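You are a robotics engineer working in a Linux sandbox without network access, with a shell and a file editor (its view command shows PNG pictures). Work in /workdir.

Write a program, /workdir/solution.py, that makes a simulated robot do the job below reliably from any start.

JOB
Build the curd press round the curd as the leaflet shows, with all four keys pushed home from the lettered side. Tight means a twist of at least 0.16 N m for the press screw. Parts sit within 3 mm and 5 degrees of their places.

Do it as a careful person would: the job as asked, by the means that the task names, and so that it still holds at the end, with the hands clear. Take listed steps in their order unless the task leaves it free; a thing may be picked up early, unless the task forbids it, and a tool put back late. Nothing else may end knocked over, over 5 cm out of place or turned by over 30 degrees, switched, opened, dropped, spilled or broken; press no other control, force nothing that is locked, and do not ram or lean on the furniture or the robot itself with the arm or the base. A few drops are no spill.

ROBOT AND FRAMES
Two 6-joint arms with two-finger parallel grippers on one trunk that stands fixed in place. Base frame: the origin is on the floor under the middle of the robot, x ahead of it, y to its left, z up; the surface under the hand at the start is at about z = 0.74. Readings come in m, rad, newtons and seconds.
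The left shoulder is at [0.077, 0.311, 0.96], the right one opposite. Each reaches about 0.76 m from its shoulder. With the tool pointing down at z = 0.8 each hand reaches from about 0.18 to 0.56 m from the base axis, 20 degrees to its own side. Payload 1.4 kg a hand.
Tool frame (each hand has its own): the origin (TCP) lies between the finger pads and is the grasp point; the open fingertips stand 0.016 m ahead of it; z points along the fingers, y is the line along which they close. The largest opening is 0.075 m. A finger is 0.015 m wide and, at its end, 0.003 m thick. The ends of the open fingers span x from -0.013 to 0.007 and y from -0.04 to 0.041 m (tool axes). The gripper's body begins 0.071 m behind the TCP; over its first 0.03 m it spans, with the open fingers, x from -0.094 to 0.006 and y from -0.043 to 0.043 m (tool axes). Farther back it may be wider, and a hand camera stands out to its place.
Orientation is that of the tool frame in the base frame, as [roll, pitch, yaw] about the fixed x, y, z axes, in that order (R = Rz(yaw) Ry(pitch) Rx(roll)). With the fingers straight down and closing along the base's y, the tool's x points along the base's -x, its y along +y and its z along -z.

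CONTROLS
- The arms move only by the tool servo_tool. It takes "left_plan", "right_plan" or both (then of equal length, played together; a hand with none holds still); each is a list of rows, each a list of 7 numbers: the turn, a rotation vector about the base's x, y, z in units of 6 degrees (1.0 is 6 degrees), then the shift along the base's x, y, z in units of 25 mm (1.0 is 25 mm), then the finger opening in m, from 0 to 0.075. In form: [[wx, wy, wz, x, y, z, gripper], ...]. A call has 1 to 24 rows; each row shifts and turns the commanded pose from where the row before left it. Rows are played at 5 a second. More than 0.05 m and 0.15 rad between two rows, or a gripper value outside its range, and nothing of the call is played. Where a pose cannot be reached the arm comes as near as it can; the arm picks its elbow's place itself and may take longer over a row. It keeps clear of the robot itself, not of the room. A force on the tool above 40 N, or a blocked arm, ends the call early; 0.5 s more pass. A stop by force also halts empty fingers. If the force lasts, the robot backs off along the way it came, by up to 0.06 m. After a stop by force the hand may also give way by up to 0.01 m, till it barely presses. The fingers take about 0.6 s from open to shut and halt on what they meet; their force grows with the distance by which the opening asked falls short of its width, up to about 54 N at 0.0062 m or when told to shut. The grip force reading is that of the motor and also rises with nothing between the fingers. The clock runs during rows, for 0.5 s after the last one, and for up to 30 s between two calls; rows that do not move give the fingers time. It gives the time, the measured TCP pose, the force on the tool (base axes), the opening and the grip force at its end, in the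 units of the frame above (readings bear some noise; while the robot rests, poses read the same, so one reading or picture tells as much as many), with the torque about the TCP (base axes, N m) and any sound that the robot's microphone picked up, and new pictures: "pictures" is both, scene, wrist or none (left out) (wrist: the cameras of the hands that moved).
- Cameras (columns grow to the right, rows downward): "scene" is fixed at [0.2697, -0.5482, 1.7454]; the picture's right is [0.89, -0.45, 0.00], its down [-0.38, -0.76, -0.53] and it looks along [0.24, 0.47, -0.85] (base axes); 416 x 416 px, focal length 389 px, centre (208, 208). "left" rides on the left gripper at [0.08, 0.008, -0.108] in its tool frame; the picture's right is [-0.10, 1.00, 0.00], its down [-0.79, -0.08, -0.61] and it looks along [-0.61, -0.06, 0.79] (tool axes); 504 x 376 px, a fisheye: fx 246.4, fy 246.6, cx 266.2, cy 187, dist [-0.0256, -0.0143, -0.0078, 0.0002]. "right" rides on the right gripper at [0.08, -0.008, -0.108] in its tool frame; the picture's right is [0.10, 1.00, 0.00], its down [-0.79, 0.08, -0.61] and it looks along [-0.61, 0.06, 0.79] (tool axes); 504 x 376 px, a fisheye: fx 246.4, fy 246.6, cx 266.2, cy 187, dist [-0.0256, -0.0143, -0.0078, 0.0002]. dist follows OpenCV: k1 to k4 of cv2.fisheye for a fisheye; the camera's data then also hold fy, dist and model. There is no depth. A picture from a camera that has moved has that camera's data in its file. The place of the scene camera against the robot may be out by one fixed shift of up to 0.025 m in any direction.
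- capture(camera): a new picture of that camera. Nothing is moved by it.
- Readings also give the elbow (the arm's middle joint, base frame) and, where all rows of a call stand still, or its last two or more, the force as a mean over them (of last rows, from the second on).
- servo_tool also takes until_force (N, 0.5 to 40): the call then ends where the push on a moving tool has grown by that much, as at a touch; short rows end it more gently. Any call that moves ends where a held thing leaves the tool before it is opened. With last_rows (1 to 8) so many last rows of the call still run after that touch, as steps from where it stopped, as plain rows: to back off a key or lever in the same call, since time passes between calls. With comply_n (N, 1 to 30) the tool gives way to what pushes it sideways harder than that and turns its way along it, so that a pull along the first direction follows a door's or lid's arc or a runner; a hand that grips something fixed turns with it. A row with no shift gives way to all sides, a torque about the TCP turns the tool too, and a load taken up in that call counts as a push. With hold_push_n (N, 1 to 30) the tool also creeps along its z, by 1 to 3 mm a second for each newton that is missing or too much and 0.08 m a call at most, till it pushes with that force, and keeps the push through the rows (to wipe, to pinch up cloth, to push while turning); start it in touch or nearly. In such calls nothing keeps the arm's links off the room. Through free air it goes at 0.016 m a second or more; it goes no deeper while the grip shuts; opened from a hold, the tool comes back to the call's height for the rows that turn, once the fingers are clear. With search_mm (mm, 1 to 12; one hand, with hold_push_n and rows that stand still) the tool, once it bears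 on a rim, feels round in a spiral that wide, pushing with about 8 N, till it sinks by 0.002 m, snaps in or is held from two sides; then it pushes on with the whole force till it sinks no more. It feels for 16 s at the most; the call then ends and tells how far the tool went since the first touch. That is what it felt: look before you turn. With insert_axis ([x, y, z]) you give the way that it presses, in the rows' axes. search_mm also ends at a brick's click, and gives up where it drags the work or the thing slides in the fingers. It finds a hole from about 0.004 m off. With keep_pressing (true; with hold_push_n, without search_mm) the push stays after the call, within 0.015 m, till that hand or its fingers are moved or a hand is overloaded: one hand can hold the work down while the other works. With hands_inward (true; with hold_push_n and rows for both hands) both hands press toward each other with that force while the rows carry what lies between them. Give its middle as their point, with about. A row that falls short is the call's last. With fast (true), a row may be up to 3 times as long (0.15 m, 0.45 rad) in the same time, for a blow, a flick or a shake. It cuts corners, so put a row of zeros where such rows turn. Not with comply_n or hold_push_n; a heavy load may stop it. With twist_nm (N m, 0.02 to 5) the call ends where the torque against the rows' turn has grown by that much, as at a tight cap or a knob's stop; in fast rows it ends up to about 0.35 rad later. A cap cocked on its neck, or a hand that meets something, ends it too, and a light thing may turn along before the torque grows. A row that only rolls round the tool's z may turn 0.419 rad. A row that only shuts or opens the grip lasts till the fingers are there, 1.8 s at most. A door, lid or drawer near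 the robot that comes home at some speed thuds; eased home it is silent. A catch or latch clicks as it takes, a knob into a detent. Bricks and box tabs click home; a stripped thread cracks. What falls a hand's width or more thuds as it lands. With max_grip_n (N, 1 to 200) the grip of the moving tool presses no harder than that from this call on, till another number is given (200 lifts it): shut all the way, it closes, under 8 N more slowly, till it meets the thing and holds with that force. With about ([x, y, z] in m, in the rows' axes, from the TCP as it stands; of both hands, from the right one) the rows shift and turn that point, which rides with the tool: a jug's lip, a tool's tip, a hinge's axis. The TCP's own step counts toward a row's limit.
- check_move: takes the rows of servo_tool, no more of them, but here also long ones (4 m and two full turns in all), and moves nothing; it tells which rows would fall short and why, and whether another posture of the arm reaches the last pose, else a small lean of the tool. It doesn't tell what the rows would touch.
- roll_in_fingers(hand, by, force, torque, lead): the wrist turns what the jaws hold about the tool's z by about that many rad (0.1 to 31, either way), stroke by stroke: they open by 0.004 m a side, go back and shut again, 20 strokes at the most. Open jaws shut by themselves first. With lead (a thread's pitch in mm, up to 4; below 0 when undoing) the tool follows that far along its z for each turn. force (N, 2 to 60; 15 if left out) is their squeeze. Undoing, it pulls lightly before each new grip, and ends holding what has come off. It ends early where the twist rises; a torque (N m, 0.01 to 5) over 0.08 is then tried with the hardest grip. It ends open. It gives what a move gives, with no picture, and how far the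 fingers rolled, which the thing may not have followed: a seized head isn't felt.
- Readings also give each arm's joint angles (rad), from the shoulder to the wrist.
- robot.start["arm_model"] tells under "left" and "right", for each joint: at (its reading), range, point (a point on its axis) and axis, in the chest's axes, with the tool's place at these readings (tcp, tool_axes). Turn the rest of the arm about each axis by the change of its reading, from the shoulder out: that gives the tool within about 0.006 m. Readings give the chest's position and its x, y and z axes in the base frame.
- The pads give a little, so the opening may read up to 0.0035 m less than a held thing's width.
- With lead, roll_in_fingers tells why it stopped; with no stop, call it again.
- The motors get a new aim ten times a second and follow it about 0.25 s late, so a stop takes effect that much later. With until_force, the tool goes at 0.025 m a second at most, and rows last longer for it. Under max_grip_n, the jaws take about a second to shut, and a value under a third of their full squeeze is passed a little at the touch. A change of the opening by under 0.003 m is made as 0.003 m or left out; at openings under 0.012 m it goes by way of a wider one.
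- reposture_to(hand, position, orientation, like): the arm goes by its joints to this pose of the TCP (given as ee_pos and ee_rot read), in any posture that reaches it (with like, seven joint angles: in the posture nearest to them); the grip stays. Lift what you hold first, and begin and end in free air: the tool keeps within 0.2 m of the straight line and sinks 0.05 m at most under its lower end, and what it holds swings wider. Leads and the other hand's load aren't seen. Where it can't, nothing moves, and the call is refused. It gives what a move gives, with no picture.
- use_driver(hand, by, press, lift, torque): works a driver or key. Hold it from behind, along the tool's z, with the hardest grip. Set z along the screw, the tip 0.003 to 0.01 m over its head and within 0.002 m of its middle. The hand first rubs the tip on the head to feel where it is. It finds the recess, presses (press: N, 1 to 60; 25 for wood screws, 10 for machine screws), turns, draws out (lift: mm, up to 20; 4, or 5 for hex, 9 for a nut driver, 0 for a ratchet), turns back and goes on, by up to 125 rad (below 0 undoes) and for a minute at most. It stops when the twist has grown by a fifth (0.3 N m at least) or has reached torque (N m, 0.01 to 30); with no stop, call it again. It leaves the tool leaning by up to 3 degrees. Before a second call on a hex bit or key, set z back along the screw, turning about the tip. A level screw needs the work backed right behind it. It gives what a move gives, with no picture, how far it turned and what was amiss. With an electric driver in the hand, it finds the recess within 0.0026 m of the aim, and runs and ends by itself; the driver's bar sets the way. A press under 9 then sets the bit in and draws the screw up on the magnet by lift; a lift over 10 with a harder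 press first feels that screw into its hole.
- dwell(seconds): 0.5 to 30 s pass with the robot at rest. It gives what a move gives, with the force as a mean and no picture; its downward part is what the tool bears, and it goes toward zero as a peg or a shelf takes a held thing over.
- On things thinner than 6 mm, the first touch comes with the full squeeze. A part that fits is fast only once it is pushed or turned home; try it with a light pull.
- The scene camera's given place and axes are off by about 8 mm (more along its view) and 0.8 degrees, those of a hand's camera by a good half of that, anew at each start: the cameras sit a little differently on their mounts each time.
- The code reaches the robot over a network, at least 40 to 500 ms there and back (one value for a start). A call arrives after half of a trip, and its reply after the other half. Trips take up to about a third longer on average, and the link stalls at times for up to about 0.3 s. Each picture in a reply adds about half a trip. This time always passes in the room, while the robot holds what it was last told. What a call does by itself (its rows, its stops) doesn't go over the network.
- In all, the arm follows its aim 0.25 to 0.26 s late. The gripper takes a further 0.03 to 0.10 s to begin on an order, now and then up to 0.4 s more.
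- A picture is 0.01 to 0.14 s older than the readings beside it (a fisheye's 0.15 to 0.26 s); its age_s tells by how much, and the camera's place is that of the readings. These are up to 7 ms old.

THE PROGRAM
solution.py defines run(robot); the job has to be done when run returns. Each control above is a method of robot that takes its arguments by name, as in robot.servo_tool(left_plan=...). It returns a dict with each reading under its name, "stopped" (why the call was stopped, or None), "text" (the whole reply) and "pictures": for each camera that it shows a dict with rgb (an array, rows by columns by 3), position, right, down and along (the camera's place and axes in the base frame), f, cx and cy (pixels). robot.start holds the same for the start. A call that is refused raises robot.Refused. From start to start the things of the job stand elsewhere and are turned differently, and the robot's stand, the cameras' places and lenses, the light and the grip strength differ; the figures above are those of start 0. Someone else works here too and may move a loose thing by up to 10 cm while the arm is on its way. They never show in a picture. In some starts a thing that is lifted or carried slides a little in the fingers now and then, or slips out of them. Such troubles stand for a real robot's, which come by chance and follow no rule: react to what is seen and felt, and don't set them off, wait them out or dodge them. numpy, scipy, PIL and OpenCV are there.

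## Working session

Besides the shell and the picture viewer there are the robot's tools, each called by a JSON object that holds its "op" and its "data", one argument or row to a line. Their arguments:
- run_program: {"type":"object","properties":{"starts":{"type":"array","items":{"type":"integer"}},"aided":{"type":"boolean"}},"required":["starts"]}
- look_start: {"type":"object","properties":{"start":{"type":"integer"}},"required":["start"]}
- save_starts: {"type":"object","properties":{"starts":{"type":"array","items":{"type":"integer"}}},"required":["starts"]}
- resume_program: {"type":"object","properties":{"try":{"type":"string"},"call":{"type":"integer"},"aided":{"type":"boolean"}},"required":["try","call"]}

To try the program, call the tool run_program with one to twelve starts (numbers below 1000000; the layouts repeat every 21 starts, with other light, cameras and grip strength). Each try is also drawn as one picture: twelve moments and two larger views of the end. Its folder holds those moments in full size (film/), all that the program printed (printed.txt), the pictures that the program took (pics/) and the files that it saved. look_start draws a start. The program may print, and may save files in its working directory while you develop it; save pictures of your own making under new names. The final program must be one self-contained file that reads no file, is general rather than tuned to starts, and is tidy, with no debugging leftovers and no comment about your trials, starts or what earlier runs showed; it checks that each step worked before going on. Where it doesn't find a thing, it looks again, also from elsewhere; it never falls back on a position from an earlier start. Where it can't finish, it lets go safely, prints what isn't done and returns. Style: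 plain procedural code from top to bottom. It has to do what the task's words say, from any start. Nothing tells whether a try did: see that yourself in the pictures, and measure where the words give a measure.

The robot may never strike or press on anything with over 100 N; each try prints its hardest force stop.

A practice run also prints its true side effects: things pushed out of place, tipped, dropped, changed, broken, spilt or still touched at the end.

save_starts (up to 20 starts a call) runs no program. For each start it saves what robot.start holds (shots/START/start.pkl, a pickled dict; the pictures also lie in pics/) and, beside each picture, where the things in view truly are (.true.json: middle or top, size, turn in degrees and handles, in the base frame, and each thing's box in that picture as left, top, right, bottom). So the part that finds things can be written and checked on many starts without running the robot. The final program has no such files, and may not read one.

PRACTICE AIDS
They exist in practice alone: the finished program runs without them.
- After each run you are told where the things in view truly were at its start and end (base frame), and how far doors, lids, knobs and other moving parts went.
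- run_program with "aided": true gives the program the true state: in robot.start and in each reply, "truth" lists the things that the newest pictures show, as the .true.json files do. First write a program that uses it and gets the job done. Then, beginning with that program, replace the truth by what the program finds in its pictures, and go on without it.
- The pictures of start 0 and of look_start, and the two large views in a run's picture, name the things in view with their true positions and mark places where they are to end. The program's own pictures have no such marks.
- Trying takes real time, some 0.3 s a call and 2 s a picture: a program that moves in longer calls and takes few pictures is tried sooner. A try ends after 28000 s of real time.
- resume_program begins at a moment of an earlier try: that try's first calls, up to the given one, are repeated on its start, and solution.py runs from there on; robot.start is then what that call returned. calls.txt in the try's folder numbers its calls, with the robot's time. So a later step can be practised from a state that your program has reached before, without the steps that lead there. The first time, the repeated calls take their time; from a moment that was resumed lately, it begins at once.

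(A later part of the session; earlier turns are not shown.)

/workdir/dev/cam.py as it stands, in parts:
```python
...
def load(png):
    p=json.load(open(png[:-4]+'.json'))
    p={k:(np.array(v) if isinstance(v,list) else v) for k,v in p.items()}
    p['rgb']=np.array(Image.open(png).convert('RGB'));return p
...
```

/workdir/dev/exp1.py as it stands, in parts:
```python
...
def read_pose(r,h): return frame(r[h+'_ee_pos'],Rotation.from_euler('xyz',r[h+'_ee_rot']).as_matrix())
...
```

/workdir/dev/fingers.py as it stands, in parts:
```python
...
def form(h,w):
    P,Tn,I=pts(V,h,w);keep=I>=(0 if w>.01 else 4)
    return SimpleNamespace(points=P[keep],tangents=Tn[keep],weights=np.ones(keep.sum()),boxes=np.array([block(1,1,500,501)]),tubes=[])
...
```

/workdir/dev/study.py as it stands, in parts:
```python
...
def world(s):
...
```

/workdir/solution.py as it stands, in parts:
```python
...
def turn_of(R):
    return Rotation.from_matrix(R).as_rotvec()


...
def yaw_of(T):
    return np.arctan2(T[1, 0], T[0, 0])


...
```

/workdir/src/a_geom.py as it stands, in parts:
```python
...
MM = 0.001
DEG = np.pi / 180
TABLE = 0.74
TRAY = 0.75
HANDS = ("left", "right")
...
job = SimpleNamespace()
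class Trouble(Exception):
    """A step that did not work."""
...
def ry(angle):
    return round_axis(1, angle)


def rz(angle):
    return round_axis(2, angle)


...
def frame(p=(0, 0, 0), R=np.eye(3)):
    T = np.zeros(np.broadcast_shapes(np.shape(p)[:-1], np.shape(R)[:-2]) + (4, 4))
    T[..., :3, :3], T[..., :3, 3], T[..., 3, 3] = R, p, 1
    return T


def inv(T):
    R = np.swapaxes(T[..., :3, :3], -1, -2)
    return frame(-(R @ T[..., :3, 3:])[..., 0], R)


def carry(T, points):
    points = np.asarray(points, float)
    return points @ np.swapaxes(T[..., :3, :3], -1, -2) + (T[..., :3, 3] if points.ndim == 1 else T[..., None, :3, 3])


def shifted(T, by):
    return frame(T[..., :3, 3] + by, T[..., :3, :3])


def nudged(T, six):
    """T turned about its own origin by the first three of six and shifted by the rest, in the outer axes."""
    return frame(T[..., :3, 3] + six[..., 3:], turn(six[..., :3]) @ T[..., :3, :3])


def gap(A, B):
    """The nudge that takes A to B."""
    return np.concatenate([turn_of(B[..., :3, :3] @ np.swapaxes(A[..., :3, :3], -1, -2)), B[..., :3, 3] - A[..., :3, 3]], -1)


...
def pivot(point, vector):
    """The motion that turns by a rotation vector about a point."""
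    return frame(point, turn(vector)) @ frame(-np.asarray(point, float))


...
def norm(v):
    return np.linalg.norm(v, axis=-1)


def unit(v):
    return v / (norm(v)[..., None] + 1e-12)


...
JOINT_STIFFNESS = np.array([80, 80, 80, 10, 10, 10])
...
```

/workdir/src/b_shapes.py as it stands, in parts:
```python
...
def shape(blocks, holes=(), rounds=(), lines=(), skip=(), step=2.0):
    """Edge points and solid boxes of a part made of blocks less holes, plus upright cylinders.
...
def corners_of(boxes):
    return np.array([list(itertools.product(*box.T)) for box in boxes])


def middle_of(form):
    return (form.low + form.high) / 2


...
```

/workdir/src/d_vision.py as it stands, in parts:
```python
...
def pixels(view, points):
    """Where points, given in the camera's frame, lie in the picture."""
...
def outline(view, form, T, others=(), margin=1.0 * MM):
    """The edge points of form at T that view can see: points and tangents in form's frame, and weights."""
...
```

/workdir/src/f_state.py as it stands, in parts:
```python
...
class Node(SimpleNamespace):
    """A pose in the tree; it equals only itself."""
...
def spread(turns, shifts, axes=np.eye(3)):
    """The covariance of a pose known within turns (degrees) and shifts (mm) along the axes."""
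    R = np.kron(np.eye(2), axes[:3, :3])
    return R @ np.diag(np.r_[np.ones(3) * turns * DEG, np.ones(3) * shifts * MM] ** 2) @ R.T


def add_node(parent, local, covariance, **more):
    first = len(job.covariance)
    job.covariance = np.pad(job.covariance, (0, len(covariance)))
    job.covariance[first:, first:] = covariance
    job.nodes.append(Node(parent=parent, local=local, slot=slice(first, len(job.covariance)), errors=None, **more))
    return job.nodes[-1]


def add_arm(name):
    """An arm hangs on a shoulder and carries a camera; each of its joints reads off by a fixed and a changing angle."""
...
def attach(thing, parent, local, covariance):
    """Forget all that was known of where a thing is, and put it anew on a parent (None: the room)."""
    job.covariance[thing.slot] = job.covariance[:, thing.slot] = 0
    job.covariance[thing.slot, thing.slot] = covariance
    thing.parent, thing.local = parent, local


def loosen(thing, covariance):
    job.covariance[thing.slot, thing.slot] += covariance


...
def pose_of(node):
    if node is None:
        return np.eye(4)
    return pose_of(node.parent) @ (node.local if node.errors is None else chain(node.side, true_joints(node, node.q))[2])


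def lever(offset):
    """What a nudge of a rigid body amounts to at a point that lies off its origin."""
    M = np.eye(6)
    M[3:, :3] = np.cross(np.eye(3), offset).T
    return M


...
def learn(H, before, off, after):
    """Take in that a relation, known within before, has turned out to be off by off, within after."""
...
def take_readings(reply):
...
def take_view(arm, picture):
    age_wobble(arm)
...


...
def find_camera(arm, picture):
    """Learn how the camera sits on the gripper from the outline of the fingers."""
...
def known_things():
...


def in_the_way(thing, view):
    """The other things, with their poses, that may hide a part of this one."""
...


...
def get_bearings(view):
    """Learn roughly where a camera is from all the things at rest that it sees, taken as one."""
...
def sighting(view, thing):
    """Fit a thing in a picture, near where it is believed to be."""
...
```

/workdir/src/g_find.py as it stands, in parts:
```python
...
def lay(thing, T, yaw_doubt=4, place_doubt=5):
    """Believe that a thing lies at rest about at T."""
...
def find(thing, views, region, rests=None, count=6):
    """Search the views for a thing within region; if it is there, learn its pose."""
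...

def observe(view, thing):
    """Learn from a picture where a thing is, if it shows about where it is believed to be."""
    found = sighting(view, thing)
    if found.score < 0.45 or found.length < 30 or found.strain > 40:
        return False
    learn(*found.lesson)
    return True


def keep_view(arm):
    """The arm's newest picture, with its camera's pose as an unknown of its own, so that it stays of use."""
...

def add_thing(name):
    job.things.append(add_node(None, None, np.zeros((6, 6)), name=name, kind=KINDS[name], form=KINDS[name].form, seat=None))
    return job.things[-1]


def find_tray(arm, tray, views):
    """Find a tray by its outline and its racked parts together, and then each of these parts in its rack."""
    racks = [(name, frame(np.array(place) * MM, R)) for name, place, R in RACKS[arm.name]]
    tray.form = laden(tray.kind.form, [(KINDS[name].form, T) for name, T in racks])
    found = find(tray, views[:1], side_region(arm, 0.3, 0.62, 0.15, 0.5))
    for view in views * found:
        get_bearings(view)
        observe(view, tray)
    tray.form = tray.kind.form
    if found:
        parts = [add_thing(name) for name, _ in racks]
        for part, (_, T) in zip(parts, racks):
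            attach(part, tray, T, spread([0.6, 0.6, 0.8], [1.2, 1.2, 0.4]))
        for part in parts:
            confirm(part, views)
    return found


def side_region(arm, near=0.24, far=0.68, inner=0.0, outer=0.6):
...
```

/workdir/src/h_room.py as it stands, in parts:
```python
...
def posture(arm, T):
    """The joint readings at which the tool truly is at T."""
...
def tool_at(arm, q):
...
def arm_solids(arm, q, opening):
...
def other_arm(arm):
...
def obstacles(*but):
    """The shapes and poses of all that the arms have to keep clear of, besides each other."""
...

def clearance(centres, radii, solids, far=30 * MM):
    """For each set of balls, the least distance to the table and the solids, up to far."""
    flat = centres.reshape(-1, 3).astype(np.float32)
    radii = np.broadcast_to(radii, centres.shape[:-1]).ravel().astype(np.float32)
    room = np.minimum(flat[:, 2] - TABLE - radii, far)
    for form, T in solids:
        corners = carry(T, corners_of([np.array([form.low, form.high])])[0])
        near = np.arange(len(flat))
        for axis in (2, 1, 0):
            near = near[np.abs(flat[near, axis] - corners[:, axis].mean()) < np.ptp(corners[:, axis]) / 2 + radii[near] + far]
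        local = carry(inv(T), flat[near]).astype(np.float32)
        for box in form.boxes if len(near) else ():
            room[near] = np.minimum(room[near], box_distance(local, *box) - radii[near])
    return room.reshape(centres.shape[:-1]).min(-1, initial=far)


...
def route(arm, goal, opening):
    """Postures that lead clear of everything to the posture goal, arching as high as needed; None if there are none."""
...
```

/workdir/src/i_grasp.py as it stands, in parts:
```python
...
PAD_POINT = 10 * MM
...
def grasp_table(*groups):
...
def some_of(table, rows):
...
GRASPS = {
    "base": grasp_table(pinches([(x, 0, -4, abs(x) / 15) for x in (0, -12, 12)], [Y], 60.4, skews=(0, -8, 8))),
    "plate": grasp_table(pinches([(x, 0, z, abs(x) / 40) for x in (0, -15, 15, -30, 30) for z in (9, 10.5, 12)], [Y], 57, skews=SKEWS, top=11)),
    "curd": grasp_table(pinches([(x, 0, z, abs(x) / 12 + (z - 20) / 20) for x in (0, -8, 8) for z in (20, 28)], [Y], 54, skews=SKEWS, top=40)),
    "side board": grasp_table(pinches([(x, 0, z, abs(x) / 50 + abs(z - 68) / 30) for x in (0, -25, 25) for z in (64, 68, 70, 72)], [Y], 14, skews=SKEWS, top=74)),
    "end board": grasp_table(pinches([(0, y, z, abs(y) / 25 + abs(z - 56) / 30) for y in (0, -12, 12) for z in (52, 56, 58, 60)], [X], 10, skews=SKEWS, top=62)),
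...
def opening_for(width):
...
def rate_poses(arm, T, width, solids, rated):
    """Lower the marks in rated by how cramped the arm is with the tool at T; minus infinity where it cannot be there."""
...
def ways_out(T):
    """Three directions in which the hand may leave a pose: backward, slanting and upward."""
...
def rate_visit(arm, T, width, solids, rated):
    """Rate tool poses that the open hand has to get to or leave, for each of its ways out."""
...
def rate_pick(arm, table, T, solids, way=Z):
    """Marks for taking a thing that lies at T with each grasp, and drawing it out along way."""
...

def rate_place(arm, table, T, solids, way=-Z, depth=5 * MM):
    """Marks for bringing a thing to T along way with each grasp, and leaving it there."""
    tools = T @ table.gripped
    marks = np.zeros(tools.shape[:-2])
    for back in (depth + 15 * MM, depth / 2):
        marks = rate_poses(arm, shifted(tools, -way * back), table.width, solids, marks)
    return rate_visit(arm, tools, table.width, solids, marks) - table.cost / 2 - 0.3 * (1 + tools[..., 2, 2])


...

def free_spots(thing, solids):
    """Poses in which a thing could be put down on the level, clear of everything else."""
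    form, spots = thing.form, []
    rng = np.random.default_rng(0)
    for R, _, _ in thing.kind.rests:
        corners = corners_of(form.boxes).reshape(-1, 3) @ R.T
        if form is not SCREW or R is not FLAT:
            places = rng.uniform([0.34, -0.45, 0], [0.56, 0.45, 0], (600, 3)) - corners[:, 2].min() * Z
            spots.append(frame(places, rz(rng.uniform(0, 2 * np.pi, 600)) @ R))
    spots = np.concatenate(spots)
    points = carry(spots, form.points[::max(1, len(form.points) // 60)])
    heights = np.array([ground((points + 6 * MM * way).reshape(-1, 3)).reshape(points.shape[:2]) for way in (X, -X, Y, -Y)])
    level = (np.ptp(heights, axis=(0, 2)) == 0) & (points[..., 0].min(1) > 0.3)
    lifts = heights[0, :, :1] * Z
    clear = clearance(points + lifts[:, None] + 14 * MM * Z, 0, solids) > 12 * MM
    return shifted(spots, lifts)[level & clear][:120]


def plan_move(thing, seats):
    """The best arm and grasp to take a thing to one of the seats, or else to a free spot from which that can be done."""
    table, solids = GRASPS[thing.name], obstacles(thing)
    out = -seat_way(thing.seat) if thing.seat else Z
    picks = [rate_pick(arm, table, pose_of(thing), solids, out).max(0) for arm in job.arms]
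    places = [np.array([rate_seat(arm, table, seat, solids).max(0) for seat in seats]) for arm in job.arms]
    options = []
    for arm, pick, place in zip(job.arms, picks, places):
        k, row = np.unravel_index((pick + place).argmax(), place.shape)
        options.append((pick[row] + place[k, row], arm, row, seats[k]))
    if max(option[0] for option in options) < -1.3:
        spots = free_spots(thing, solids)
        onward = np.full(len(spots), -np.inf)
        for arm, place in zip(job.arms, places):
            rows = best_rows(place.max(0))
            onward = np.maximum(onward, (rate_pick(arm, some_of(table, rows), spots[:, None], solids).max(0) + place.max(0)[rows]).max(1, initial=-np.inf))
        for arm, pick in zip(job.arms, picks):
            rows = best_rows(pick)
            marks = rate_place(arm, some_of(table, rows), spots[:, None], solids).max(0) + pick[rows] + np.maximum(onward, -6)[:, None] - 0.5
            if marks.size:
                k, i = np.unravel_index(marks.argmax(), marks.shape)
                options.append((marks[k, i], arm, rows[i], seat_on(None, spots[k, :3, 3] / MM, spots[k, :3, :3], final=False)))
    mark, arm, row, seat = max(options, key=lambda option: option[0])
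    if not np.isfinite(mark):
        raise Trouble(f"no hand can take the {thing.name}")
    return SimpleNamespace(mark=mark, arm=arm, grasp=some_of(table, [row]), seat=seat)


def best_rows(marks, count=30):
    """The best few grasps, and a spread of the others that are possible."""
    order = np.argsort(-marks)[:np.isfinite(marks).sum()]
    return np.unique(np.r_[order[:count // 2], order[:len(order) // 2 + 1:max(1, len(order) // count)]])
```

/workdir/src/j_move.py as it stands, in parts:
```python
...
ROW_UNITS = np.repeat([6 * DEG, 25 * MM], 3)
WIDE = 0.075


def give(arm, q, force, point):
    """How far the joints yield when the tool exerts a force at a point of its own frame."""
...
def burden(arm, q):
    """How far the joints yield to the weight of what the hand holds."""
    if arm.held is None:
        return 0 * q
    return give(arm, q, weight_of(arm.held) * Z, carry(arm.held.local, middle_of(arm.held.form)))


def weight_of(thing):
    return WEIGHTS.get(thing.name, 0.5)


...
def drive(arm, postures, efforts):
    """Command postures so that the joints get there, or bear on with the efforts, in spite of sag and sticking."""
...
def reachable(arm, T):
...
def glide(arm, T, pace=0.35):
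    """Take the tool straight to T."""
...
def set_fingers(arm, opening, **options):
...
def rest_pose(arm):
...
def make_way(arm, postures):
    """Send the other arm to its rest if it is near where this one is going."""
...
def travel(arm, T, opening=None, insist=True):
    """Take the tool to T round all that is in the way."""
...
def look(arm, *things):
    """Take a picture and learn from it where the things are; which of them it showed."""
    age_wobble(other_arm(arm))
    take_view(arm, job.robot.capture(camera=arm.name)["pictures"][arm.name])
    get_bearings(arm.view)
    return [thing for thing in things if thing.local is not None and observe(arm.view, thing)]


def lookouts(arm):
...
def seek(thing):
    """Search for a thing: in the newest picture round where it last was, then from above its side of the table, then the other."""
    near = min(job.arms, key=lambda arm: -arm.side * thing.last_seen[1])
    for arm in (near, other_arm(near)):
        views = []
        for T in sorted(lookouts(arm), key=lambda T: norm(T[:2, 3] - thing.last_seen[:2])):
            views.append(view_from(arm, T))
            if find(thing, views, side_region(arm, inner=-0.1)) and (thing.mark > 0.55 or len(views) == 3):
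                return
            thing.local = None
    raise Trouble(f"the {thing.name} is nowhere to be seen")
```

```bash
cd /workdir; python3 - <<'E'
def sub(f,a,b):
    s=open(f).read(); assert a in s,(f,a); open(f,'w').write(s.replace(a,b))
s=open('src/i_grasp.py').read()
a=s.index('def rate_place(');b=s.index('def free_spots(');c=s.index('def plan_move(');d=s.index('def best_rows(')
s=s[:a]+'''def rate_place(arm, table, T, before, solids):
    """Marks for bringing a thing by way of the poses before to T with each grasp, and leaving it there."""
    tools = T @ table.gripped
    marks = np.zeros(tools.shape[:-2])
    for U in before:
        marks = rate_poses(arm, U @ table.gripped, table.width, solids, marks)
    return rate_visit(arm, tools, table.width, solids, marks) - table.cost / 2 - 0.3 * (1 + tools[..., 2, 2])


def seat_for(thing, on, place, R, way=-Z, depth=5, lead=(0, 0, 0), final=True, cost=0.0):
    """A place (mm) for a part on another (None: the room): how it is turned, and the way and depth that it goes in.

    With a lead, the part is offered that far aside and tilted, so that one corner, its toe, goes in first.
    """
    local, aside = frame(np.array(place) * MM, R), np.array(lead) * MM
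    corners = carry(local, corners_of(thing.form.boxes).reshape(-1, 3))
    front = corners[corners @ way > (corners @ way).max() - 0.5 * MM]
    middle, half = (front.max(0) + front.min(0)) / 2, np.ptp(front, axis=0) / 2
    tilt = np.cross(way, np.sign(aside) * np.minimum(2.2 * MM / (half + 1e-9), 7 * DEG))
    return Node(on=on, local=local, way=way, depth=depth * MM, aside=aside, tilt=tilt, toe=middle - np.sign(aside) * half,
                foot=carry(inv(local), middle), final=final, cost=cost)


def seat_pose(seat):
    return pose_of(seat.on) @ seat.local


def seat_way(seat):
    return pose_of(seat.on)[:3, :3] @ seat.way


def entry_pose(seat, deep, aside=0.0, tilted=0.0):
    """The pose of a part whose toe has gone deep past the seat's mouth, with shares of the seat's lead and tilt."""
    local = pivot(seat.toe, seat.tilt * tilted) @ seat.local
    return pose_of(seat.on) @ shifted(local, seat.way * (deep - seat.depth) + seat.aside * aside)


def misfit(thing, seat):
    """How far a part is short of its seat, how far beside its line, and how much it is turned from it."""
    T, home, way = pose_of(thing), seat_pose(seat), seat_way(seat)
    off = carry(home, seat.foot) - carry(T, seat.foot)
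    angle = np.arccos(min(1.0, abs(T[:3, 2] @ home[:3, 2]))) if thing.form in (PAD, SCREW) else norm(gap(T, home)[:3])
    return off @ way, norm(off - way * (off @ way)), angle


def engaged(thing, seat):
    """Whether a part is already some way into a seat."""
    short, beside, angle = misfit(thing, seat)
    return seat.on is not None and short < seat.depth - 6 * MM and beside < 3 * MM and angle < 8 * DEG


def rate_seat(arm, thing, table, seat, solids):
    before = [pose_of(thing)] if engaged(thing, seat) else [entry_pose(seat, -15 * MM, 1, 1), entry_pose(seat, 0, 1, 1), entry_pose(seat, seat.depth / 2)]
    return rate_place(arm, table, seat_pose(seat), before, solids).max(0) - seat.cost


'''+s[b:c]+'''def plan_move(thing, seats, stops=()):
    """The best arm and grasp to take a thing to one of the seats; else to one of the stops or to a free spot, to take it anew there."""
    table, solids = GRASPS[thing.name], obstacles(thing)
    if thing.parent in job.arms:
        arms, picks = [thing.parent], [np.zeros(1)]
        first = grasp_table((inv(thing.local)[None], inv(thing.local)[None], [thing.parent.grip_width], [0.0]))
    else:
        arms, first = job.arms, table
        picks = [rate_pick(arm, table, pose_of(thing), solids, -seat_way(thing.seat) if thing.seat else Z).max(0) for arm in arms]
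    stops = [] if any(engaged(thing, stop) for stop in stops) else list(stops)
    options = [(-np.inf, None, 0, None)]
    for (arm, pick), seat in itertools.product(zip(arms, picks), seats + stops):
        rows = np.flatnonzero(np.isfinite(pick))
        if len(rows):
            marks = pick[rows] + rate_seat(arm, thing, some_of(first, rows), seat, solids)
            options.append((marks.max(), arm, rows[marks.argmax()], seat))
    if max(option[0] for option in options) < -1.3 - min(seat.cost for seat in seats):
        spots = free_spots(thing, solids)
        onward = np.full(len(spots), -6.0)
        for arm in job.arms:
            place = np.max([rate_seat(arm, thing, table, seat, solids) for seat in seats + stops], 0)
            rows = best_rows(place)
            onward = np.maximum(onward, (rate_pick(arm, some_of(table, rows), spots[:, None], solids).max(0) + place[rows]).max(1, initial=-np.inf))
        for arm, pick in zip(arms, picks):
            rows = best_rows(pick)
            marks = rate_place(arm, some_of(first, rows), spots[:, None], [shifted(spots[:, None], 20 * MM * Z)], solids).max(0)
            marks += pick[rows] + onward[:, None] - 0.5
            if marks.size:
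                k, i = np.unravel_index(marks.argmax(), marks.shape)
                options.append((marks[k, i], arm, rows[i], seat_for(thing, None, spots[k, :3, 3] / MM, spots[k, :3, :3], final=False)))
    mark, arm, row, seat = max(options, key=lambda option: option[0])
    if arm is None:
        raise Trouble(f"no hand can take the {thing.name} to its place")
    return SimpleNamespace(mark=mark, arm=arm, grasp=some_of(first, [row]), seat=seat)


'''+s[d:]
s=s.replace('''    if not np.isfinite(mark):
        raise Trouble(f"no hand can take the {thing.name}")''','')
s=s.replace("if thing.form in (PAD, SCREW) else",'if thing.name in ("pad", "screw") else')
open('src/i_grasp.py','w').write(s)
sub('src/j_move.py','''weight_of(arm.held) * Z, carry(arm.held.local, middle_of(arm.held.form)))


def weight_of(thing):
    return WEIGHTS.get(thing.name, 0.5)
''','''WEIGHTS[arm.held.name] * Z, carry(arm.held.local, middle_of(arm.held.form)))
''')
sub('src/j_move.py','''WIDE = 0.075
''','''WIDE = 0.075
WEIGHTS = {"base": 8.0, "plate": 0.3, "curd": 1.9, "side board": 0.9, "end board": 0.3, "follower": 0.4, "pad": 0.4,
           "upright": 0.7, "long key": 0.1, "beam": 1.4, "short key": 0.1, "screw": 0.8}
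''')
sub('src/j_move.py','''    return [thing for thing in things if thing.local is not None and observe(arm.view, thing)]
''','''    return [thing for thing in things if thing.local is not None and track(arm.view, thing)]


def slide_of(thing, turns, shifts):
    """The covariance of a held thing's turning about the finger pads and sliding between them."""
    M = lever(thing.local[:3, 3] - PAD_POINT * Z)
    return M @ spread(turns, shifts) @ M.T


def track(view, thing):
    """observe, allowing for the thing having slid in the fingers or been nudged if the picture fits that clearly better."""
    found = sighting(view, thing)
    if found.score < 0.8 and found.length > 30 and thing not in job.trays and (thing.seat is None or thing.seat.on is None):
        kept = job.covariance.copy()
        loosen(thing, slide_of(thing, [1, 7, 1], [5, 0.5, 5]) if thing.parent in job.arms else spread([1, 1, 5], [6, 6, 1]))
        shifted_find = sighting(view, thing)
        if shifted_find.score > found.score + 0.1 and credible(shifted_find):
            found = shifted_find
        else:
            job.covariance = kept
    if credible(found):
        learn(*found.lesson)
    return credible(found)
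''')
sub('src/g_find.py','''    if found.score < 0.45 or found.length < 30 or found.strain > 40:
        return False
    learn(*found.lesson)
    return True
''','''    if credible(found):
        learn(*found.lesson)
''')
sub('src/g_find.py','''def observe(view, thing):''','''def credible(found):
    return found.score > 0.45 and found.length > 30 and found.strain < 40


def observe(view, thing):''')
sub('src/g_find.py','''def add_thing(name):
    job.things.append(add_node(None, None, np.zeros((6, 6)), name=name, kind=KINDS[name], form=KINDS[name].form, seat=None))''',
'''def add_thing(name, side=0):
    job.things.append(add_node(None, None, np.zeros((6, 6)), name=name, kind=KINDS[name], form=KINDS[name].form, seat=None,
                               last_seen=np.array([0.42, 0.33 * side, TRAY])))''')
sub('src/g_find.py','add_thing(name) for name, _ in racks','add_thing(name, arm.side) for name, _ in racks')
sub('src/j_move.py','in the newest picture round where it last was, then from above its side of the table, then the other','from above the side of the table where it last was, then from above the other')
E
cat > src/k_skills.py <<'E'


# ---------------------------------------------------------------- taking and putting

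GRIP_FORCES = {"curd": 4.5}
PUSHES = {"curd": 0.5, "base": 1.0, "long key": 8.0, "short key": 8.0}


def lose(thing, why):
    thing.last_seen = carry(pose_of(thing), middle_of(thing.form))
    thing.parent = thing.local = thing.seat = None
    raise Trouble(why)


def way_out(arm, T, width, thing):
    marks = rate_visit(arm, T[None], np.array([width]), obstacles(thing), np.zeros(1))[:, 0]
    return ways_out(T)[marks.argmax()]


def take(arm, thing, grasp):
    """Close the hand on a thing, looking at it twice on the way."""
    tool, width = grasp.tool[0], grasp.width[0]
    planned = pose_of(thing) @ tool
    way = way_out(arm, planned, width, thing)
    make_way(arm, reachable(arm, planned)[None])
    travel(arm, shifted(planned, 45 * MM * way), opening_for(width))
    if thing.seat is None:
        loosen(thing, spread([0.3, 0.3, 1], [1, 1, 0.3]))
    for back in (18 * MM, 0):
        if not look(arm, thing):
            glide(arm, shifted(planned, 45 * MM * way))
            lose(thing, f"the {thing.name} is not where it was")
        if norm(gap(planned, pose_of(thing) @ tool) * [0.05, 0.05, 0.05, 1, 1, 1]) > 12 * MM:
            raise Trouble(f"the {thing.name} lies otherwise than was thought")
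        glide(arm, shifted(pose_of(thing) @ tool, back * way))
    if norm(gap(pose_of(arm), pose_of(thing) @ tool)[3:]) > 1.2 * MM:
        glide(arm, pose_of(thing) @ tool)
    set_fingers(arm, 0, max_grip_n=GRIP_FORCES.get(thing.name, 200))
    if not -4.5 * MM < arm.width - width < 2.5 * MM:
        set_fingers(arm, opening_for(width))
        glide(arm, shifted(planned, 45 * MM * way))
        lose(thing, f"the fingers missed the {thing.name}")
    error = gap(np.eye(4), inv(pose_of(arm)) @ pose_of(thing) @ tool)
    attach(thing, arm, nudged(np.eye(4), error * [0, 1, 0, 1, 0, 1]) @ inv(grasp.gripped[0]), np.zeros((6, 6)))
    loosen(thing, slide_of(thing, [0.7, 2, 0.7], [1.5, 0.4, 1.5]))
    if thing.name == "follower":
        loosen(thing, spread([0, 0, 3], 0, thing.local))
    arm.held, arm.grip_width = thing, arm.width


def lift(arm):
    """Draw the held thing out of its seat or up from where it lies."""
    thing = arm.held
    seat, thing.seat = thing.seat, None
    out = -seat_way(seat) * max(seat.depth - misfit(thing, seat)[0] + 10 * MM, 25 * MM) if seat else 25 * MM * Z
    glide(arm, shifted(pose_of(arm), out))
    inspect(arm, thing, None)


def inspect(arm, thing, seat):
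    """Look at a part, and with both cameras if it has to fit a seat on another; whether it showed."""
    if arm.held is thing:
        if arm.width < arm.grip_width - 5 * MM:
            arm.held = None
            lose(thing, f"the {thing.name} slipped out of the fingers")
        loosen(thing, slide_of(thing, [0.03, 0.4, 0.03], [0.3, 0.02, 0.3]))
    if seat is None or seat.on is None:
        return bool(look(arm, thing))
    built = [part for part in known_things() if part is not thing and (part is seat.on or part.seat and part.seat.final)]
    return thing in look(arm, *built, thing) + look(other_arm(arm), *built, thing)


def station_watcher(arm, seat):
    """Bring the other hand's camera to where it sees the held part go in, from a different side."""
    thing, watcher = arm.held, other_arm(arm)
    inward = (thing.form.points - seat.foot) @ (seat.local[:3, :3].T @ seat.way)
    showing = min(0, misfit(thing, seat)[0] - seat.depth)
    rim = thing.form.points[(inward < showing + 1 * MM) & (inward > showing - 20 * MM)]
    points = carry(pose_of(thing), rim[::max(1, len(rim) // 24)])
    own = unit(pose_of(arm.camera)[:3, 3] - points.mean(0))
    home = seat_pose(seat) @ inv(thing.local)
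    postures = [arm.q, posture(arm, home), posture(arm, shifted(home, 45 * MM * way_out(arm, home, arm.width, thing)))]
    screens = [part for q in postures if np.isfinite(q).all() for part in arm_solids(arm, q, opening_for(arm.width))]
    _, T = best_view(watcher, points, lambda ways: 1.5 * (ways @ own) ** 2 + np.abs(ways[:, 2] - 0.55), screens)
    if T is not None and route(watcher, posture(watcher, T), WIDE) is not None:
        travel(watcher, T, WIDE, insist=False)


def bear(arm, seat, *stages):
    """Move the held part through stages, each a pose for it, a force on its foot and a number of rows."""
    foot = carry(arm.held.local, seat.foot)
    postures, efforts = [arm.q], [arm.command - arm.sag - arm.q]
    for T, force, rows in stages:
        q = reachable(arm, T @ inv(arm.held.local))
        postures.extend(np.linspace(postures[-1], q, rows + 1)[1:])
        efforts.extend(np.linspace(efforts[-1], give(arm, q, force, foot), rows + 1)[1:])
    drive(arm, np.array(postures[1:]), np.array(efforts[1:]))


def enter(arm, seat):
    """Set the part's toe into the mouth of its seat, slide it into the corner and right it there."""
    way, toeward = seat_way(seat), -pose_of(seat.on)[:3, :3] @ np.sign(seat.aside)
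    first = min(seat.depth, 8 * MM)
    bear(arm, seat,
         (entry_pose(seat, 1.5 * MM, 1, 1), 1.5 * way, 5),
         (entry_pose(seat, 1.5 * MM, 0, 1), 1.5 * way + 2 * toeward, 4),
         (entry_pose(seat, 2.5 * MM, 0, 0.5), 2 * way + 2 * toeward, 4),
         (entry_pose(seat, first), 2 * way + 1.5 * toeward, 4),
         (entry_pose(seat, first), 2 * way, 3))


def push(arm, seat):
    """Push the held part along its seat till it is home, rocking it where it sticks."""
    thing, way, stalls = arm.held, seat_way(seat), 0
    short = misfit(thing, seat)[0]
    while short > 1.5 * MM and stalls < 3:
        ahead = entry_pose(seat, min(seat.depth, seat.depth - short + (20 if engaged(thing, seat) else 10) * MM))
        foot = carry(ahead, seat.foot)
        rocks = [(pivot(foot, pose_of(seat.on)[:3, :3] @ np.roll(seat.way, k) * s * 1.5 * DEG) @ ahead, 2 * stalls * way, 2)
                 for s in BOTH for k in (1, 2) if stalls]
        bear(arm, seat, *rocks, (ahead, 2 * stalls * way, 5))
        short, before = misfit(thing, seat)[0], short
        stalls += short > before - 3 * MM
        if stalls and short > seat.depth - 2 * MM:
            return
    if seat.final or seat.way[2]:
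        bear(arm, seat, (seat_pose(seat), PUSHES.get(thing.name, 3.0) * way, 4))


def fits(thing, seat):
    short, beside, angle = misfit(thing, seat)
    if seat.on is None:
        return beside < 15 * MM and angle < 7 * DEG
    return short < (2 if seat.final else 10) * MM and beside < 2.2 * MM and angle < 3.5 * DEG


def release(arm, seat):
    """Open the hand and draw it back."""
    thing, width = arm.held, arm.width
    way = way_out(arm, pose_of(arm), width, thing)
    attach(thing, seat.on, inv(pose_of(seat.on)) @ pose_of(thing), spread(1, 1))
    arm.held, thing.seat = None, seat
    if seat.on is None:
        lay(thing, thing.local, 1.5, 1.5)
    set_fingers(arm, opening_for(width + 2 * MM))
    glide(arm, shifted(pose_of(arm), 45 * MM * way))


def put(arm, seat):
    """Bring the held part into a seat, let go of it and see that it sits there."""
    thing = arm.held
    inside_already = engaged(thing, seat)
    if not inside_already:
        make_way(arm, reachable(arm, seat_pose(seat) @ inv(thing.local))[None])
        travel(arm, entry_pose(seat, -15 * MM, 1, 1) @ inv(thing.local))
    if seat.on is not None:
        station_watcher(arm, seat)
    inspect(arm, thing, seat)
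    for _ in range(0 if inside_already else 3):
        glide(arm, entry_pose(seat, -4 * MM, 1, 1) @ inv(thing.local))
        if seat.on is None:
            break
        inspect(arm, thing, seat)
        if norm(carry(pose_of(thing), seat.foot) - carry(entry_pose(seat, -4 * MM, 1, 1), seat.foot)) < 1.2 * MM:
            break
    start = seat.depth - misfit(thing, seat)[0]
    if seat.aside.any() and not inside_already:
        enter(arm, seat)
    push(arm, seat)
    bear(arm, seat, (pose_of(thing), np.zeros(3), 3))
    if seat.on is not None:
        loosen(job.base, spread([0, 0, 0.1], [0.3, 0.3, 0]))
        loosen(thing, slide_of(thing, [0.3, 1.5, 0.3], [0.7, 0.1, 0.7]))
        inspect(arm, thing, seat)
    if not fits(thing, seat):
        glide(arm, entry_pose(seat, start - 3 * MM * (not inside_already)) @ inv(thing.local))
        raise Trouble(f"the {thing.name} did not go home")
    release(arm, seat)
    if not inspect(arm, thing, seat) and seat.on is None:
        lose(thing, f"the {thing.name} is not where it was put")
    if not fits(thing, seat):
        thing.seat = Node(**{**vars(seat), "final": False})
        raise Trouble(f"the {thing.name} has not stayed in its place")


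def install(thing, seats, stops=()):
    """Get a part into one of its seats, whatever it takes: searching, taking it anew, trying again."""
    for _ in range(10):
        try:
            if thing.local is None:
                seek(thing)
                if thing is job.base:
                    find_lettered_side()
            plan = plan_move(thing, seats, stops)
            if plan.arm.held is None:
                take(plan.arm, thing, plan.grasp)
                if not engaged(thing, plan.seat):
                    lift(plan.arm)
                    plan = plan_move(thing, seats, stops)
            put(plan.arm, plan.seat)
            if plan.seat in seats:
                return
        except Trouble as trouble:
            print(f"Trying again: {trouble}")
    raise Trouble(f"the {thing.name} could not be put in its place")
E
cat > src/m_job.py <<'E'


# ---------------------------------------------------------------- the job

HALF_TURNS = [rz(0), rz(np.pi)]
KEY_TURNS = [ry(k * np.pi / 2) for k in range(4)]


def begin(robot):
    job.robot, job.covariance, job.nodes, job.things = robot, np.zeros((0, 0)), [], []
    job.arms = [add_arm(name) for name in HANDS]
    job.trays, job.base = [add_thing(name + " tray") for name in HANDS], add_thing("base")
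    take_readings(robot.start)
    for arm in job.arms:
        arm.q_seen, arm.command, arm.opening, arm.sag, arm.effort = arm.q, arm.q, WIDE, np.zeros(6), np.zeros(6)


def survey():
    """Look over the table with both hands and find the base, the trays and the parts."""
    views = {arm: {} for arm in job.arms}
    for first, round_ in zip((True, False, False), ((1, 1), (0, 2), (2, 0))):
        for arm, k in zip(job.arms, round_):
            travel(arm, lookouts(arm)[k], WIDE)
            picture = job.robot.capture(camera=arm.name)["pictures"][arm.name]
            if first:
                find_camera(arm, picture)
            take_view(arm, picture)
            views[arm][k] = keep_view(arm)
    if not find(job.base, [views[arm][0] for arm in job.arms], ((0.33, -0.2), (0.66, 0.2)), count=3):
        seek(job.base)
    for arm, tray, names in zip(job.arms, job.trays, (("curd", "plate", "follower", "pad"), ("beam", "screw"))):
        middle, over, far = (views[arm][k] for k in range(3))
        get_bearings(over)
        observe(over, job.base)
        if not find_tray(arm, tray, [over, middle, far]):
            raise Trouble(f"the {tray.name} is nowhere to be seen")
        for name in names:
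            find(add_thing(name, arm.side), [middle, over, far], side_region(arm, inner=0.03))


def find_lettered_side():
    """Look at a long side of the base, and turn what is known of it so that its -y is the side with the keyholes."""
    base, votes = job.base, []
    options = []
    for arm, side in itertools.product(job.arms, BOTH):
        T = pose_of(base)
        holes = carry(T, np.array([[x, 66.5 * side, -18.7] for x in (-100, -90, 90, 100)]) * MM)
        options.append((*best_view(arm, holes, lambda ways: 2.5 - 2.5 * side * ways @ T[:3, 1]), arm))
    for _, T, arm in sorted(options, key=lambda option: option[0]):
        if T is None:
            break
        travel(arm, T, WIDE)
        if not look(arm, base):
            lose(base, "the base is not where it was")
        votes += keyhole_signs(arm.view, base)
        total = sum(vote * weight for vote, weight in votes)
        if abs(total) > max(2.5, 0.6 * sum(weight for _, weight in votes)):
            base.local = base.local @ frame(R=HALF_TURNS[int(total < 0)])
            return
    raise Trouble("the keyholes of the base do not show")


def base_seats():
    """Places on the bare table between the trays where both arms reach the press, its lettered side to the right."""
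    x, y, yaw = np.array(list(itertools.product(range(400, 461, 10), range(-100, 101, 5), (-25, -20, -15, -10, -5)))).T
    cost = np.abs(x - 420) / 40 + np.abs(y) / 100 + np.abs(yaw + 15) / 20
    poses = frame(np.column_stack([x * MM, y * MM, np.full(len(x), TABLE + 45 * MM)]), rz(yaw * DEG))
    rim = carry(poses, BASE.points[BASE.points[:, 2] < -39 * MM][::3])
    for solids, wanted in (([(tray.form, tray.local) for tray in job.trays], 12 * MM), (obstacles(job.base, *job.trays), 30 * MM)):
        room = clearance(rim + 5 * MM * Z, 0, solids, floor=0)
        cost += np.where(room > 5 * MM, np.maximum(1 - room / wanted, 0), np.inf)
    return [seat_for(job.base, None, poses[k, :3, 3] / MM, poses[k, :3, :3], cost=cost[k]) for k in np.argsort(cost)[:3] if np.isfinite(cost[k])]


def parts(name):
    """The parts of a kind, the nearest first."""
    return sorted((thing for thing in job.things if thing.name == name), key=lambda thing: np.inf if thing.local is None else pose_of(thing)[0, 3])


def fit_part(thing, on, place, turns, way, depth, lead=(0, 0, 0), stops=()):
    install(thing, [seat_for(thing, on, place, R, way, depth, lead) for R in turns], stops)


def build():
    """The steps of the leaflet; of each pair, the far one goes in first."""
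    base = job.base
    (plate,), (curd,), (follower,), (pad,), (beam,) = map(parts, ("plate", "curd", "follower", "pad", "beam"))
    side_boards, end_boards, uprights, long_keys, short_keys = map(parts, ("side board", "end board", "upright", "long key", "short key"))
    find_lettered_side()
    install(base, base_seats())
    fit_part(plate, base, (0, 0, -3), HALF_TURNS, -Z, 3, (2, 0, 0))
    fit_part(curd, base, (0, 0, 8), HALF_TURNS, -Z, 5)
    for board, side, R in zip(side_boards, BOTH, HALF_TURNS):
        fit_part(board, base, (0, 37.4 * side, -12), [R], -Z, 12, (2, -1.3 * side, 0))
    for board, end in zip(end_boards, (1, -1)):
        fit_part(board, base, (50 * end, 0, 0), HALF_TURNS, -Z, 62, (1.3, -1.5, 0))
    fit_part(follower, base, (0, 0, 48), HALF_TURNS, -Z, 14, (1.5, -1.5, 0))
    fit_part(pad, follower, (0, 0, 23), [rz(k * np.pi / 2) for k in range(4)], -Z, 8, follower.local[:3, :3].T.round() @ [1.5, 0, 0])
    for upright, end in zip(uprights, (1, -1)):
        fit_part(upright, base, (100 * end, 0, -32), HALF_TURNS, -Z, 32, (1.8, 1.8, 0))
    for key, end in zip(long_keys, (1, -1)):
        halfway = [seat_for(key, base, (100 * end, -95, -18.7), R, Y, 58, final=False, cost=0.5) for R in KEY_TURNS]
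        fit_part(key, base, (100 * end, -65, -18.7), KEY_TURNS, Y, 88, stops=halfway)
    fit_part(beam, base, (0, 0, 100.5), HALF_TURNS, -Z, 46)
    for key, upright in zip(short_keys, uprights):
        flip = HALF_TURNS[int(upright.local[0, 0] < 0)]
        fit_part(key, upright, flip @ [0, -20, 159.5], [flip @ R for R in KEY_TURNS], flip.round() @ Y, 31)


def run(robot):
    begin(robot)
    try:
        survey()
        build()
    except Trouble as trouble:
        print(f"The press is not finished: {trouble}")
    for arm in job.arms:
        travel(arm, rest_pose(arm), insist=False)
E
python3 - <<'E'
def sub(f,a,b):
    s=open(f).read(); assert a in s,(f,a); open(f,'w').write(s.replace(a,b))
sub('/workdir/src/h_room.py','def clearance(centres, radii, solids, far=30 * MM):','def clearance(centres, radii, solids, far=30 * MM, floor=TABLE):')
sub('/workdir/src/h_room.py','flat[:, 2] - TABLE - radii','flat[:, 2] - floor - radii')
E
cat > dev/fake.py <<'E'
# kinematic stand-in for the robot: checks planning and control flow, no pictures
exec(open('/workdir/dev/study.py').read().split('H2=')[0])
class Fake:
    def __init__(s,start):
        s.start=start;s.T={h:read_pose(start,h) for h in HANDS};s.w={h:.075 for h in HANDS};s.t=0;s.calls=0;s.pics=0
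    def servo_tool(s,left_plan=None,right_plan=None,**o):
        for h,p in zip(HANDS,(left_plan,right_plan)):
            for r in p or []:
                six=np.array(r[:6])*ROW_UNITS;assert norm(six[:3])<.15 and norm(six[3:])<.05
                s.T[h]=nudged(s.T[h],six);s.w[h]=r[6] if r[6]>0 else s.width;s.t+=.2
        s.t+=.8;s.calls+=1;r={'stopped':None}
        for h in HANDS:
            r[h+'_ee_pos']=s.T[h][:3,3];r[h+'_ee_rot']=Rotation.from_matrix(s.T[h][:3,:3]).as_euler('xyz');r[h+'_gripper_width']=s.w[h]
            r[h+'_contact_force']=r[h+'_ft_torque']=[0,0,0];r[h+'_joint angles']=None
        return r
JOINT_STICKING=JOINT_STICKING*1e-3;JOINT_STIFFNESS=JOINT_STIFFNESS*1e4
LOG=[]
def look(arm,*things):
    job.robot.pics+=1;return [t for t in things if t.local is not None]
def keyhole_signs(v,b): return [(1,5)]
_take=take
def take(arm,thing,grasp):
    job.robot.width=grasp.width[0];_take(arm,thing,grasp)
_plan=plan_move
def plan_move(thing,seats,stops=()):
    t0=time.time();P=_plan(thing,seats,stops)
    if thing.parent not in job.arms: LOG.append(f"{thing.name[:2]}{P.arm.name[0].upper()}{abs(P.mark):.1f}"+('' if P.seat in seats else '>'))
    return P
_bv=best_view
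def best_view(arm,points,slant,screens=()):
    c,T=_bv(arm,points,slant,screens)
    if len(screens): LOG.append(f'w{c:.1f}')
    return c,T
_install=install
def install(thing,seats,stops=()):
    only=os.environ.get('ONLY')
    if only and thing.name not in only.split(','):
        attach(thing,seats[0].on,seats[0].local,np.zeros((6,6)));thing.seat=seats[0];return
    try: _install(thing,seats,stops)
    except Trouble:
        LOG.append('FAIL');attach(thing,seats[0].on,seats[0].local,np.zeros((6,6)));thing.seat=seats[0]
        for a in job.arms: a.held=None
def print(*a,**k):
    if str(a[0]).startswith('Trying'):
        m='['+a[0][14:]+']'
        if m not in LOG[-3:]: LOG.append(m)
    else: __builtins__.print(*a,**k)
def setup(s,flip=False):
    by=world(s);R=Fake(survey(s)[0]);job.robot=R;job.base=by['base'][0];job.trays.sort(key=lambda t:t.name)
    if flip: job.base.local=job.base.local@frame(R=rz(np.pi))
    for a in job.arms: a.q_seen,a.command,a.opening,a.sag,a.effort=a.q,a.q,WIDE,np.zeros(6),np.zeros(6)
    if 'pad' not in by: t=add_thing('pad',1);t.local=frame([.4,.25,.75])
    return R
if __name__=='__main__':
    for s in map(int,sys.argv[1:]):
        t0=time.time();LOG.clear();R=setup(s%100,s>=100)
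        build()
        print(s,' '.join(LOG),f'| {R.t:.0f}s {R.calls}c {R.pics}p cpu{time.time()-t0:.0f}',flush=True)
E
sed -i 's/^if __name__==.__main__.:/if False:/' dev/det.py; timeout 500 python3 dev/fake.py 0
```

```text
0 baL0.0 plL0.3 w4.3 cuL0.0 w4.0 siL0.2 w4.5 siL0.3 w4.7 enL0.2 w3.4 enL0.1 w5.1 foL0.0 w3.9 paL0.5 w5.4 upR0.4 w3.8 upR0.4 w3.3 loR0.8> w4.0 loR0.3 w5.5 loR0.8> w3.9 loR0.3 w5.2 beR0.2 w5.1 shR1.0> shR0.5 w3.3 shR0.2 w4.5 | 700s 301c 192p cpu30
```

```bash
cd /workdir; cat > dev/hook.py <<'E'


# ================================================================ DEV HOOK
import os, sys, pickle, time, types, glob, traceback, json
np.set_printoptions(precision=2, suppress=True, linewidth=200)
_m = types.ModuleType('solmod'); _m.Node = Node; Node.__module__ = 'solmod'; sys.modules['solmod'] = _m
D = SimpleNamespace(calls=0, t=0.0, log=open('log.txt', 'w', buffering=1), step=0, skip=0, t0=time.time(), start=int(os.getcwd().split('start')[-1]), notes=[])
D.cfg = json.load(open('/workdir/dev/cfg.json'))
os.makedirs('v', exist_ok=True)
_STATIC = {**{('kind', n): k for n, k in KINDS.items()}, **{('form', n): k.form for n, k in KINDS.items()}}
def say(*a): print_(f'{D.calls:4d} {D.t:6.1f}', *a, file=D.log)
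print_ = print
def print(*a):
    say('PRINT', *a); print_(f'[{D.calls}]', *a)
class _P(pickle.Pickler):
    def persistent_id(self, o):
        if o is job.robot or isinstance(o, SimpleNamespace) and hasattr(o, 'slopes'): return ('none', '')
        for k, v in _STATIC.items():
            if o is v: return k
class _U(pickle.Unpickler):
    def persistent_load(self, k): return _STATIC.get(tuple(k))
def checkpoint(tag):
    say('CHECKPOINT', tag)
    with open(f'ck_{D.calls:04d}.pkl', 'wb') as f: _P(f).dump((D.t, D.calls, D.step, vars(job)))
class _R:
    def __init__(s, r): s.r = r; s.start = r.start; s.Refused = r.Refused
    def __getattr__(s, n):
        def f(**k):
            D.calls += 1
            r = getattr(s.r, n)(**k); D.t = r.get('time', D.t); D.last = r
            if r.get('stopped'): say('STOPPED', r['stopped'])
            for line in r.get('text', '').split('\n'):
                if 'sound' in line or 'heard' in line or 'short' in line or 'note' in line: say('TEXT', line)
            if n == 'capture': D.pic = r['pictures'][k['camera']]
            return r
        return f
_begin, _survey, _install, _parts, _lettered, _follow, _track, _look, _bear, _put, _take, _plan, _find, _setf, _run, _fits = (
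    begin, survey, install, parts, find_lettered_side, follow, track, look, bear, put, take, plan_move, find, set_fingers, run, fits)
def begin(robot):
    _begin(_R(robot)); job.memo = {}
    if robot.start['time'] > 0:
        best = None
        for f in sorted(glob.glob(f'/workdir/runs/*_start{D.start}/ck_*.pkl')):
            c = _U(open(f, 'rb')).load()
            if abs(c[0] - robot.start['time']) < 0.06 and np.abs(c[3]['arms'][0].q - job.arms[0].q).max() + np.abs(c[3]['arms'][1].q - job.arms[1].q).max() < 0.004: best = c
        r = job.robot; D.t, D.calls, D.skip, state = best
        vars(job).update(state); job.robot = r; take_readings(robot.start); say('RESUMED')
def survey():
    if not D.skip: _survey()
def parts(name):
    if name not in job.memo: job.memo[name] = _parts(name)
    return job.memo[name]
def find_lettered_side():
    if D.step >= D.skip:
        _lettered(); say('LETTERED yaw', round(yaw_of(job.base.local) / DEG))
def install(thing, seats, stops=()):
    D.step += 1
    if D.step < D.skip: return
    if D.step > D.cfg.get('last', 99): raise Trouble('dev stop')
    say('=====', D.step, thing.name); checkpoint('install'); t = D.t
    _install(thing, seats, stops); D.notes.append(f'{thing.name[:2]}{D.t - t:.0f}')
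def put(arm, seat):
    checkpoint('put'); _put(arm, seat)
def plan_move(thing, seats, stops=()):
    P = _plan(thing, seats, stops); T = pose_of(thing) @ P.grasp.tool[0]
    say('plan', thing.name, P.arm.name, round(P.mark, 2), 'direct' if P.seat in seats else 'staging', 'pt', carry(P.grasp.gripped[0], PAD_POINT * Z) / MM,
        'lean', round(np.arccos(-T[2, 2]) / DEG), 'skew', round(norm(gap(P.grasp.tool[0], P.grasp.gripped[0])[:3]) / DEG), 'seat', seat_pose(P.seat)[:3, 3] / MM)
    return P
def follow(arm, path, pace=1.0):
    sag = arm.sag
    try: _follow(arm, path, pace)
    finally:
        e = gap(tool_at(arm, path[-1]), tool_at(arm, arm.q))
        say('move', arm.name[0], 'at', pose_of(arm)[:3, 3].round(3) * 1000, 'len', round(norm(gap(*tool_at(arm, path[[0, -1]]))[3:]) / MM), 'err', (e[3:] / MM).round(1), 'sag', (arm.sag / MM).round(0), 'w', round(arm.width / MM, 1))
def set_fingers(arm, opening, **o):
    q = arm.q; _setf(arm, opening, **o); say('fingers', arm.name[0], round(opening / MM, 1), '->', round(arm.width / MM, 1), 'F', D.last[arm.name + '_gripper_force'], 'moved', (gap(tool_at(arm, q), pose_of(arm))[3:] / MM).round(1))
def rel(thing, seat):
    e = gap(seat_pose(seat) @ frame(seat.foot), pose_of(thing) @ frame(seat.foot)); R = pose_of(seat.on)[:3, :3].T
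    return f'foot {(R @ e[3:] / MM).round(1)} rot {(R @ e[:3] / DEG).round(1)}'
def bear(arm, seat, *stages):
    before = rel(arm.held, seat)
    _bear(arm, seat, *stages); say('bear', len(stages), before, '->', rel(arm.held, seat), 'F', stages[-1][1].round(1), 'read', arm.force)
def fits(thing, seat):
    r = _fits(thing, seat); say('fits', r, rel(thing, seat)); return r
def track(view, thing):
    T = inv(pose_of(view.camera)) @ pose_of(thing); f = sighting(view, thing); r = _track(view, thing)
    view.pose = pose_of(view.camera); e = gap(view.pose @ T @ frame(middle_of(thing.form)), pose_of(thing) @ frame(middle_of(thing.form)))
    D.seen.append(f'{thing.name[:6]}{"" if r else "!"} {f.score:.2f}/{f.length:.0f}/{f.strain:.0f} d{norm(e[3:]) / MM:.1f},{norm(e[:3]) / DEG:.1f}')
    return r
def draw(view, name):
    view.pose = pose_of(view.camera); im = cv2.resize(view.rgb, None, fx=2, fy=2, interpolation=cv2.INTER_CUBIC)
    for t in known_things():
        p, _, _ = outline(view, t.form, pose_of(t), in_the_way(t, view))
        for u, v in ((pixels(view, carry(inv(view.pose) @ pose_of(t), p)) + .5) * 2).astype(int):
            im[v, u] = (255, 0, 255) if t.parent in job.arms else (0, 255, 255)
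    cv2.imwrite(f'v/{D.calls:04d}{name}.jpg', im[:620, :, ::-1], [cv2.IMWRITE_JPEG_QUALITY, 92, cv2.IMWRITE_JPEG_SAMPLING_FACTOR, cv2.IMWRITE_JPEG_SAMPLING_FACTOR_444])
def look(arm, *things):
    D.seen = []
    with open(f'v/{D.calls + 1:04d}.pkl', 'wb') as f: _P(f).dump((D.t, D.calls, D.step, {**vars(job), 'covariance': job.covariance.astype(np.float64)}) if D.cfg.get('states') else None)
    r = _look(arm, *things); say('look', arm.name[0], ' | '.join(D.seen)); draw(arm.view, arm.name[0])
    if arm.held is not None: say('   in hand', (arm.held.local[:3, 3] / MM).round(1), (turn_of(arm.held.local[:3, :3] @ D.__dict__.get('R0', np.eye(3)).T) / DEG).round(1))
    return r
def take(arm, thing, grasp):
    D.R0 = inv(grasp.gripped[0])[:3, :3]; _take(arm, thing, grasp)
def find(thing, views, region, rests=None, count=6):
    r = _find(thing, views, region, rests, count); say('find', thing.name, r, round(thing.mark, 2), r and (carry(pose_of(thing), middle_of(thing.form)) / MM).round()); return r
def run(robot):
    try: _run(robot)
    except Exception:
        say(traceback.format_exc()); print_(traceback.format_exc()[-600:])
    print_(' '.join(D.notes), f'calls {D.calls} t {D.t:.0f} real {time.time() - D.t0:.0f}')
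E
cat > dev/mk.sh <<'E'
#!/bin/bash
# dev/mk.sh [final]
cd /workdir
if [ "$1" = final ]; then cat src/*.py > solution.py; else cat src/*.py dev/hook.py $1 > solution.py; fi
python3 -m py_compile solution.py && wc -l solution.py
E
chmod +x dev/mk.sh; echo '{"last":4}' > dev/cfg.json; dev/mk.sh
(for s in 1 2 3 4 5 6 7 8 9 10 11 12 13 14 15 16 17 18 19; do ONLY=base timeout 500 python3 dev/fake.py $s $((100+s)); done) 2>&1 | cut -c1-250
```

```text
2057 solution.py
1 baL0.0 | 30s 15c 6p cpu1
101 baL0.1 | 35s 16c 6p cpu1
2 baR0.2 | 34s 16c 6p cpu1
102 baL1.0 | 36s 16c 6p cpu1
3 baL0.1 | 31s 15c 6p cpu1
103 baL0.6> baL0.0 | 68s 31c 11p cpu4
4 baL0.1 | 35s 16c 6p cpu1
104 baR0.1 | 34s 15c 6p cpu1
5 baR0.3 | 34s 16c 6p cpu2
105 baR1.0> baR0.5 | 70s 32c 11p cpu4
6 baR0.3 | 31s 15c 6p cpu1
106 baR0.8> baR0.2 | 67s 31c 11p cpu4
7 baL0.0 | 34s 16c 6p cpu1
107 baL0.3 | 41s 17c 6p cpu1
8 baL0.0 | 35s 16c 6p cpu1
108 baR0.0 | 33s 15c 6p cpu1
9 baR0.0 | 32s 16c 6p cpu1
109 baR0.5> baL0.0 | 68s 31c 11p cpu4
10 baR0.0 | 29s 15c 6p cpu1
110 baR0.5> baL0.0 | 64s 30c 11p cpu3
11 baL1.3 | 42s 18c 6p cpu1
111 baR0.1 | 30s 15c 6p cpu1
12 baL0.5> baL0.0 | 70s 32c 11p cpu4
112 baL0.0 | 33s 16c 6p cpu1
13 baR0.5 | 36s 16c 6p cpu2
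113 baL0.1 | 34s 16c 6p cpu1
14 baL0.5> baL0.0 | 69s 32c 11p cpu4
114 baL0.0 | 33s 16c 6p cpu1
15 baR0.0 | 33s 16c 6p cpu1
115 baR0.5> baL0.0 | 68s 31c 11p cpu4
16 baL0.0 | 32s 15c 6p cpu1
116 baR0.0 | 36s 16c 6p cpu1
17 baR0.2 | 29s 15c 6p cpu1
117 baR0.7> baR0.1 | 64s 31c 11p cpu4
18 baL0.1 | 32s 15c 6p cpu2
118 baL0.6 | 35s 16c 6p cpu1
19 baR0.0 | 33s 16c 6p cpu1
119 baL0.6 | 39s 17c 6p cpu1
```

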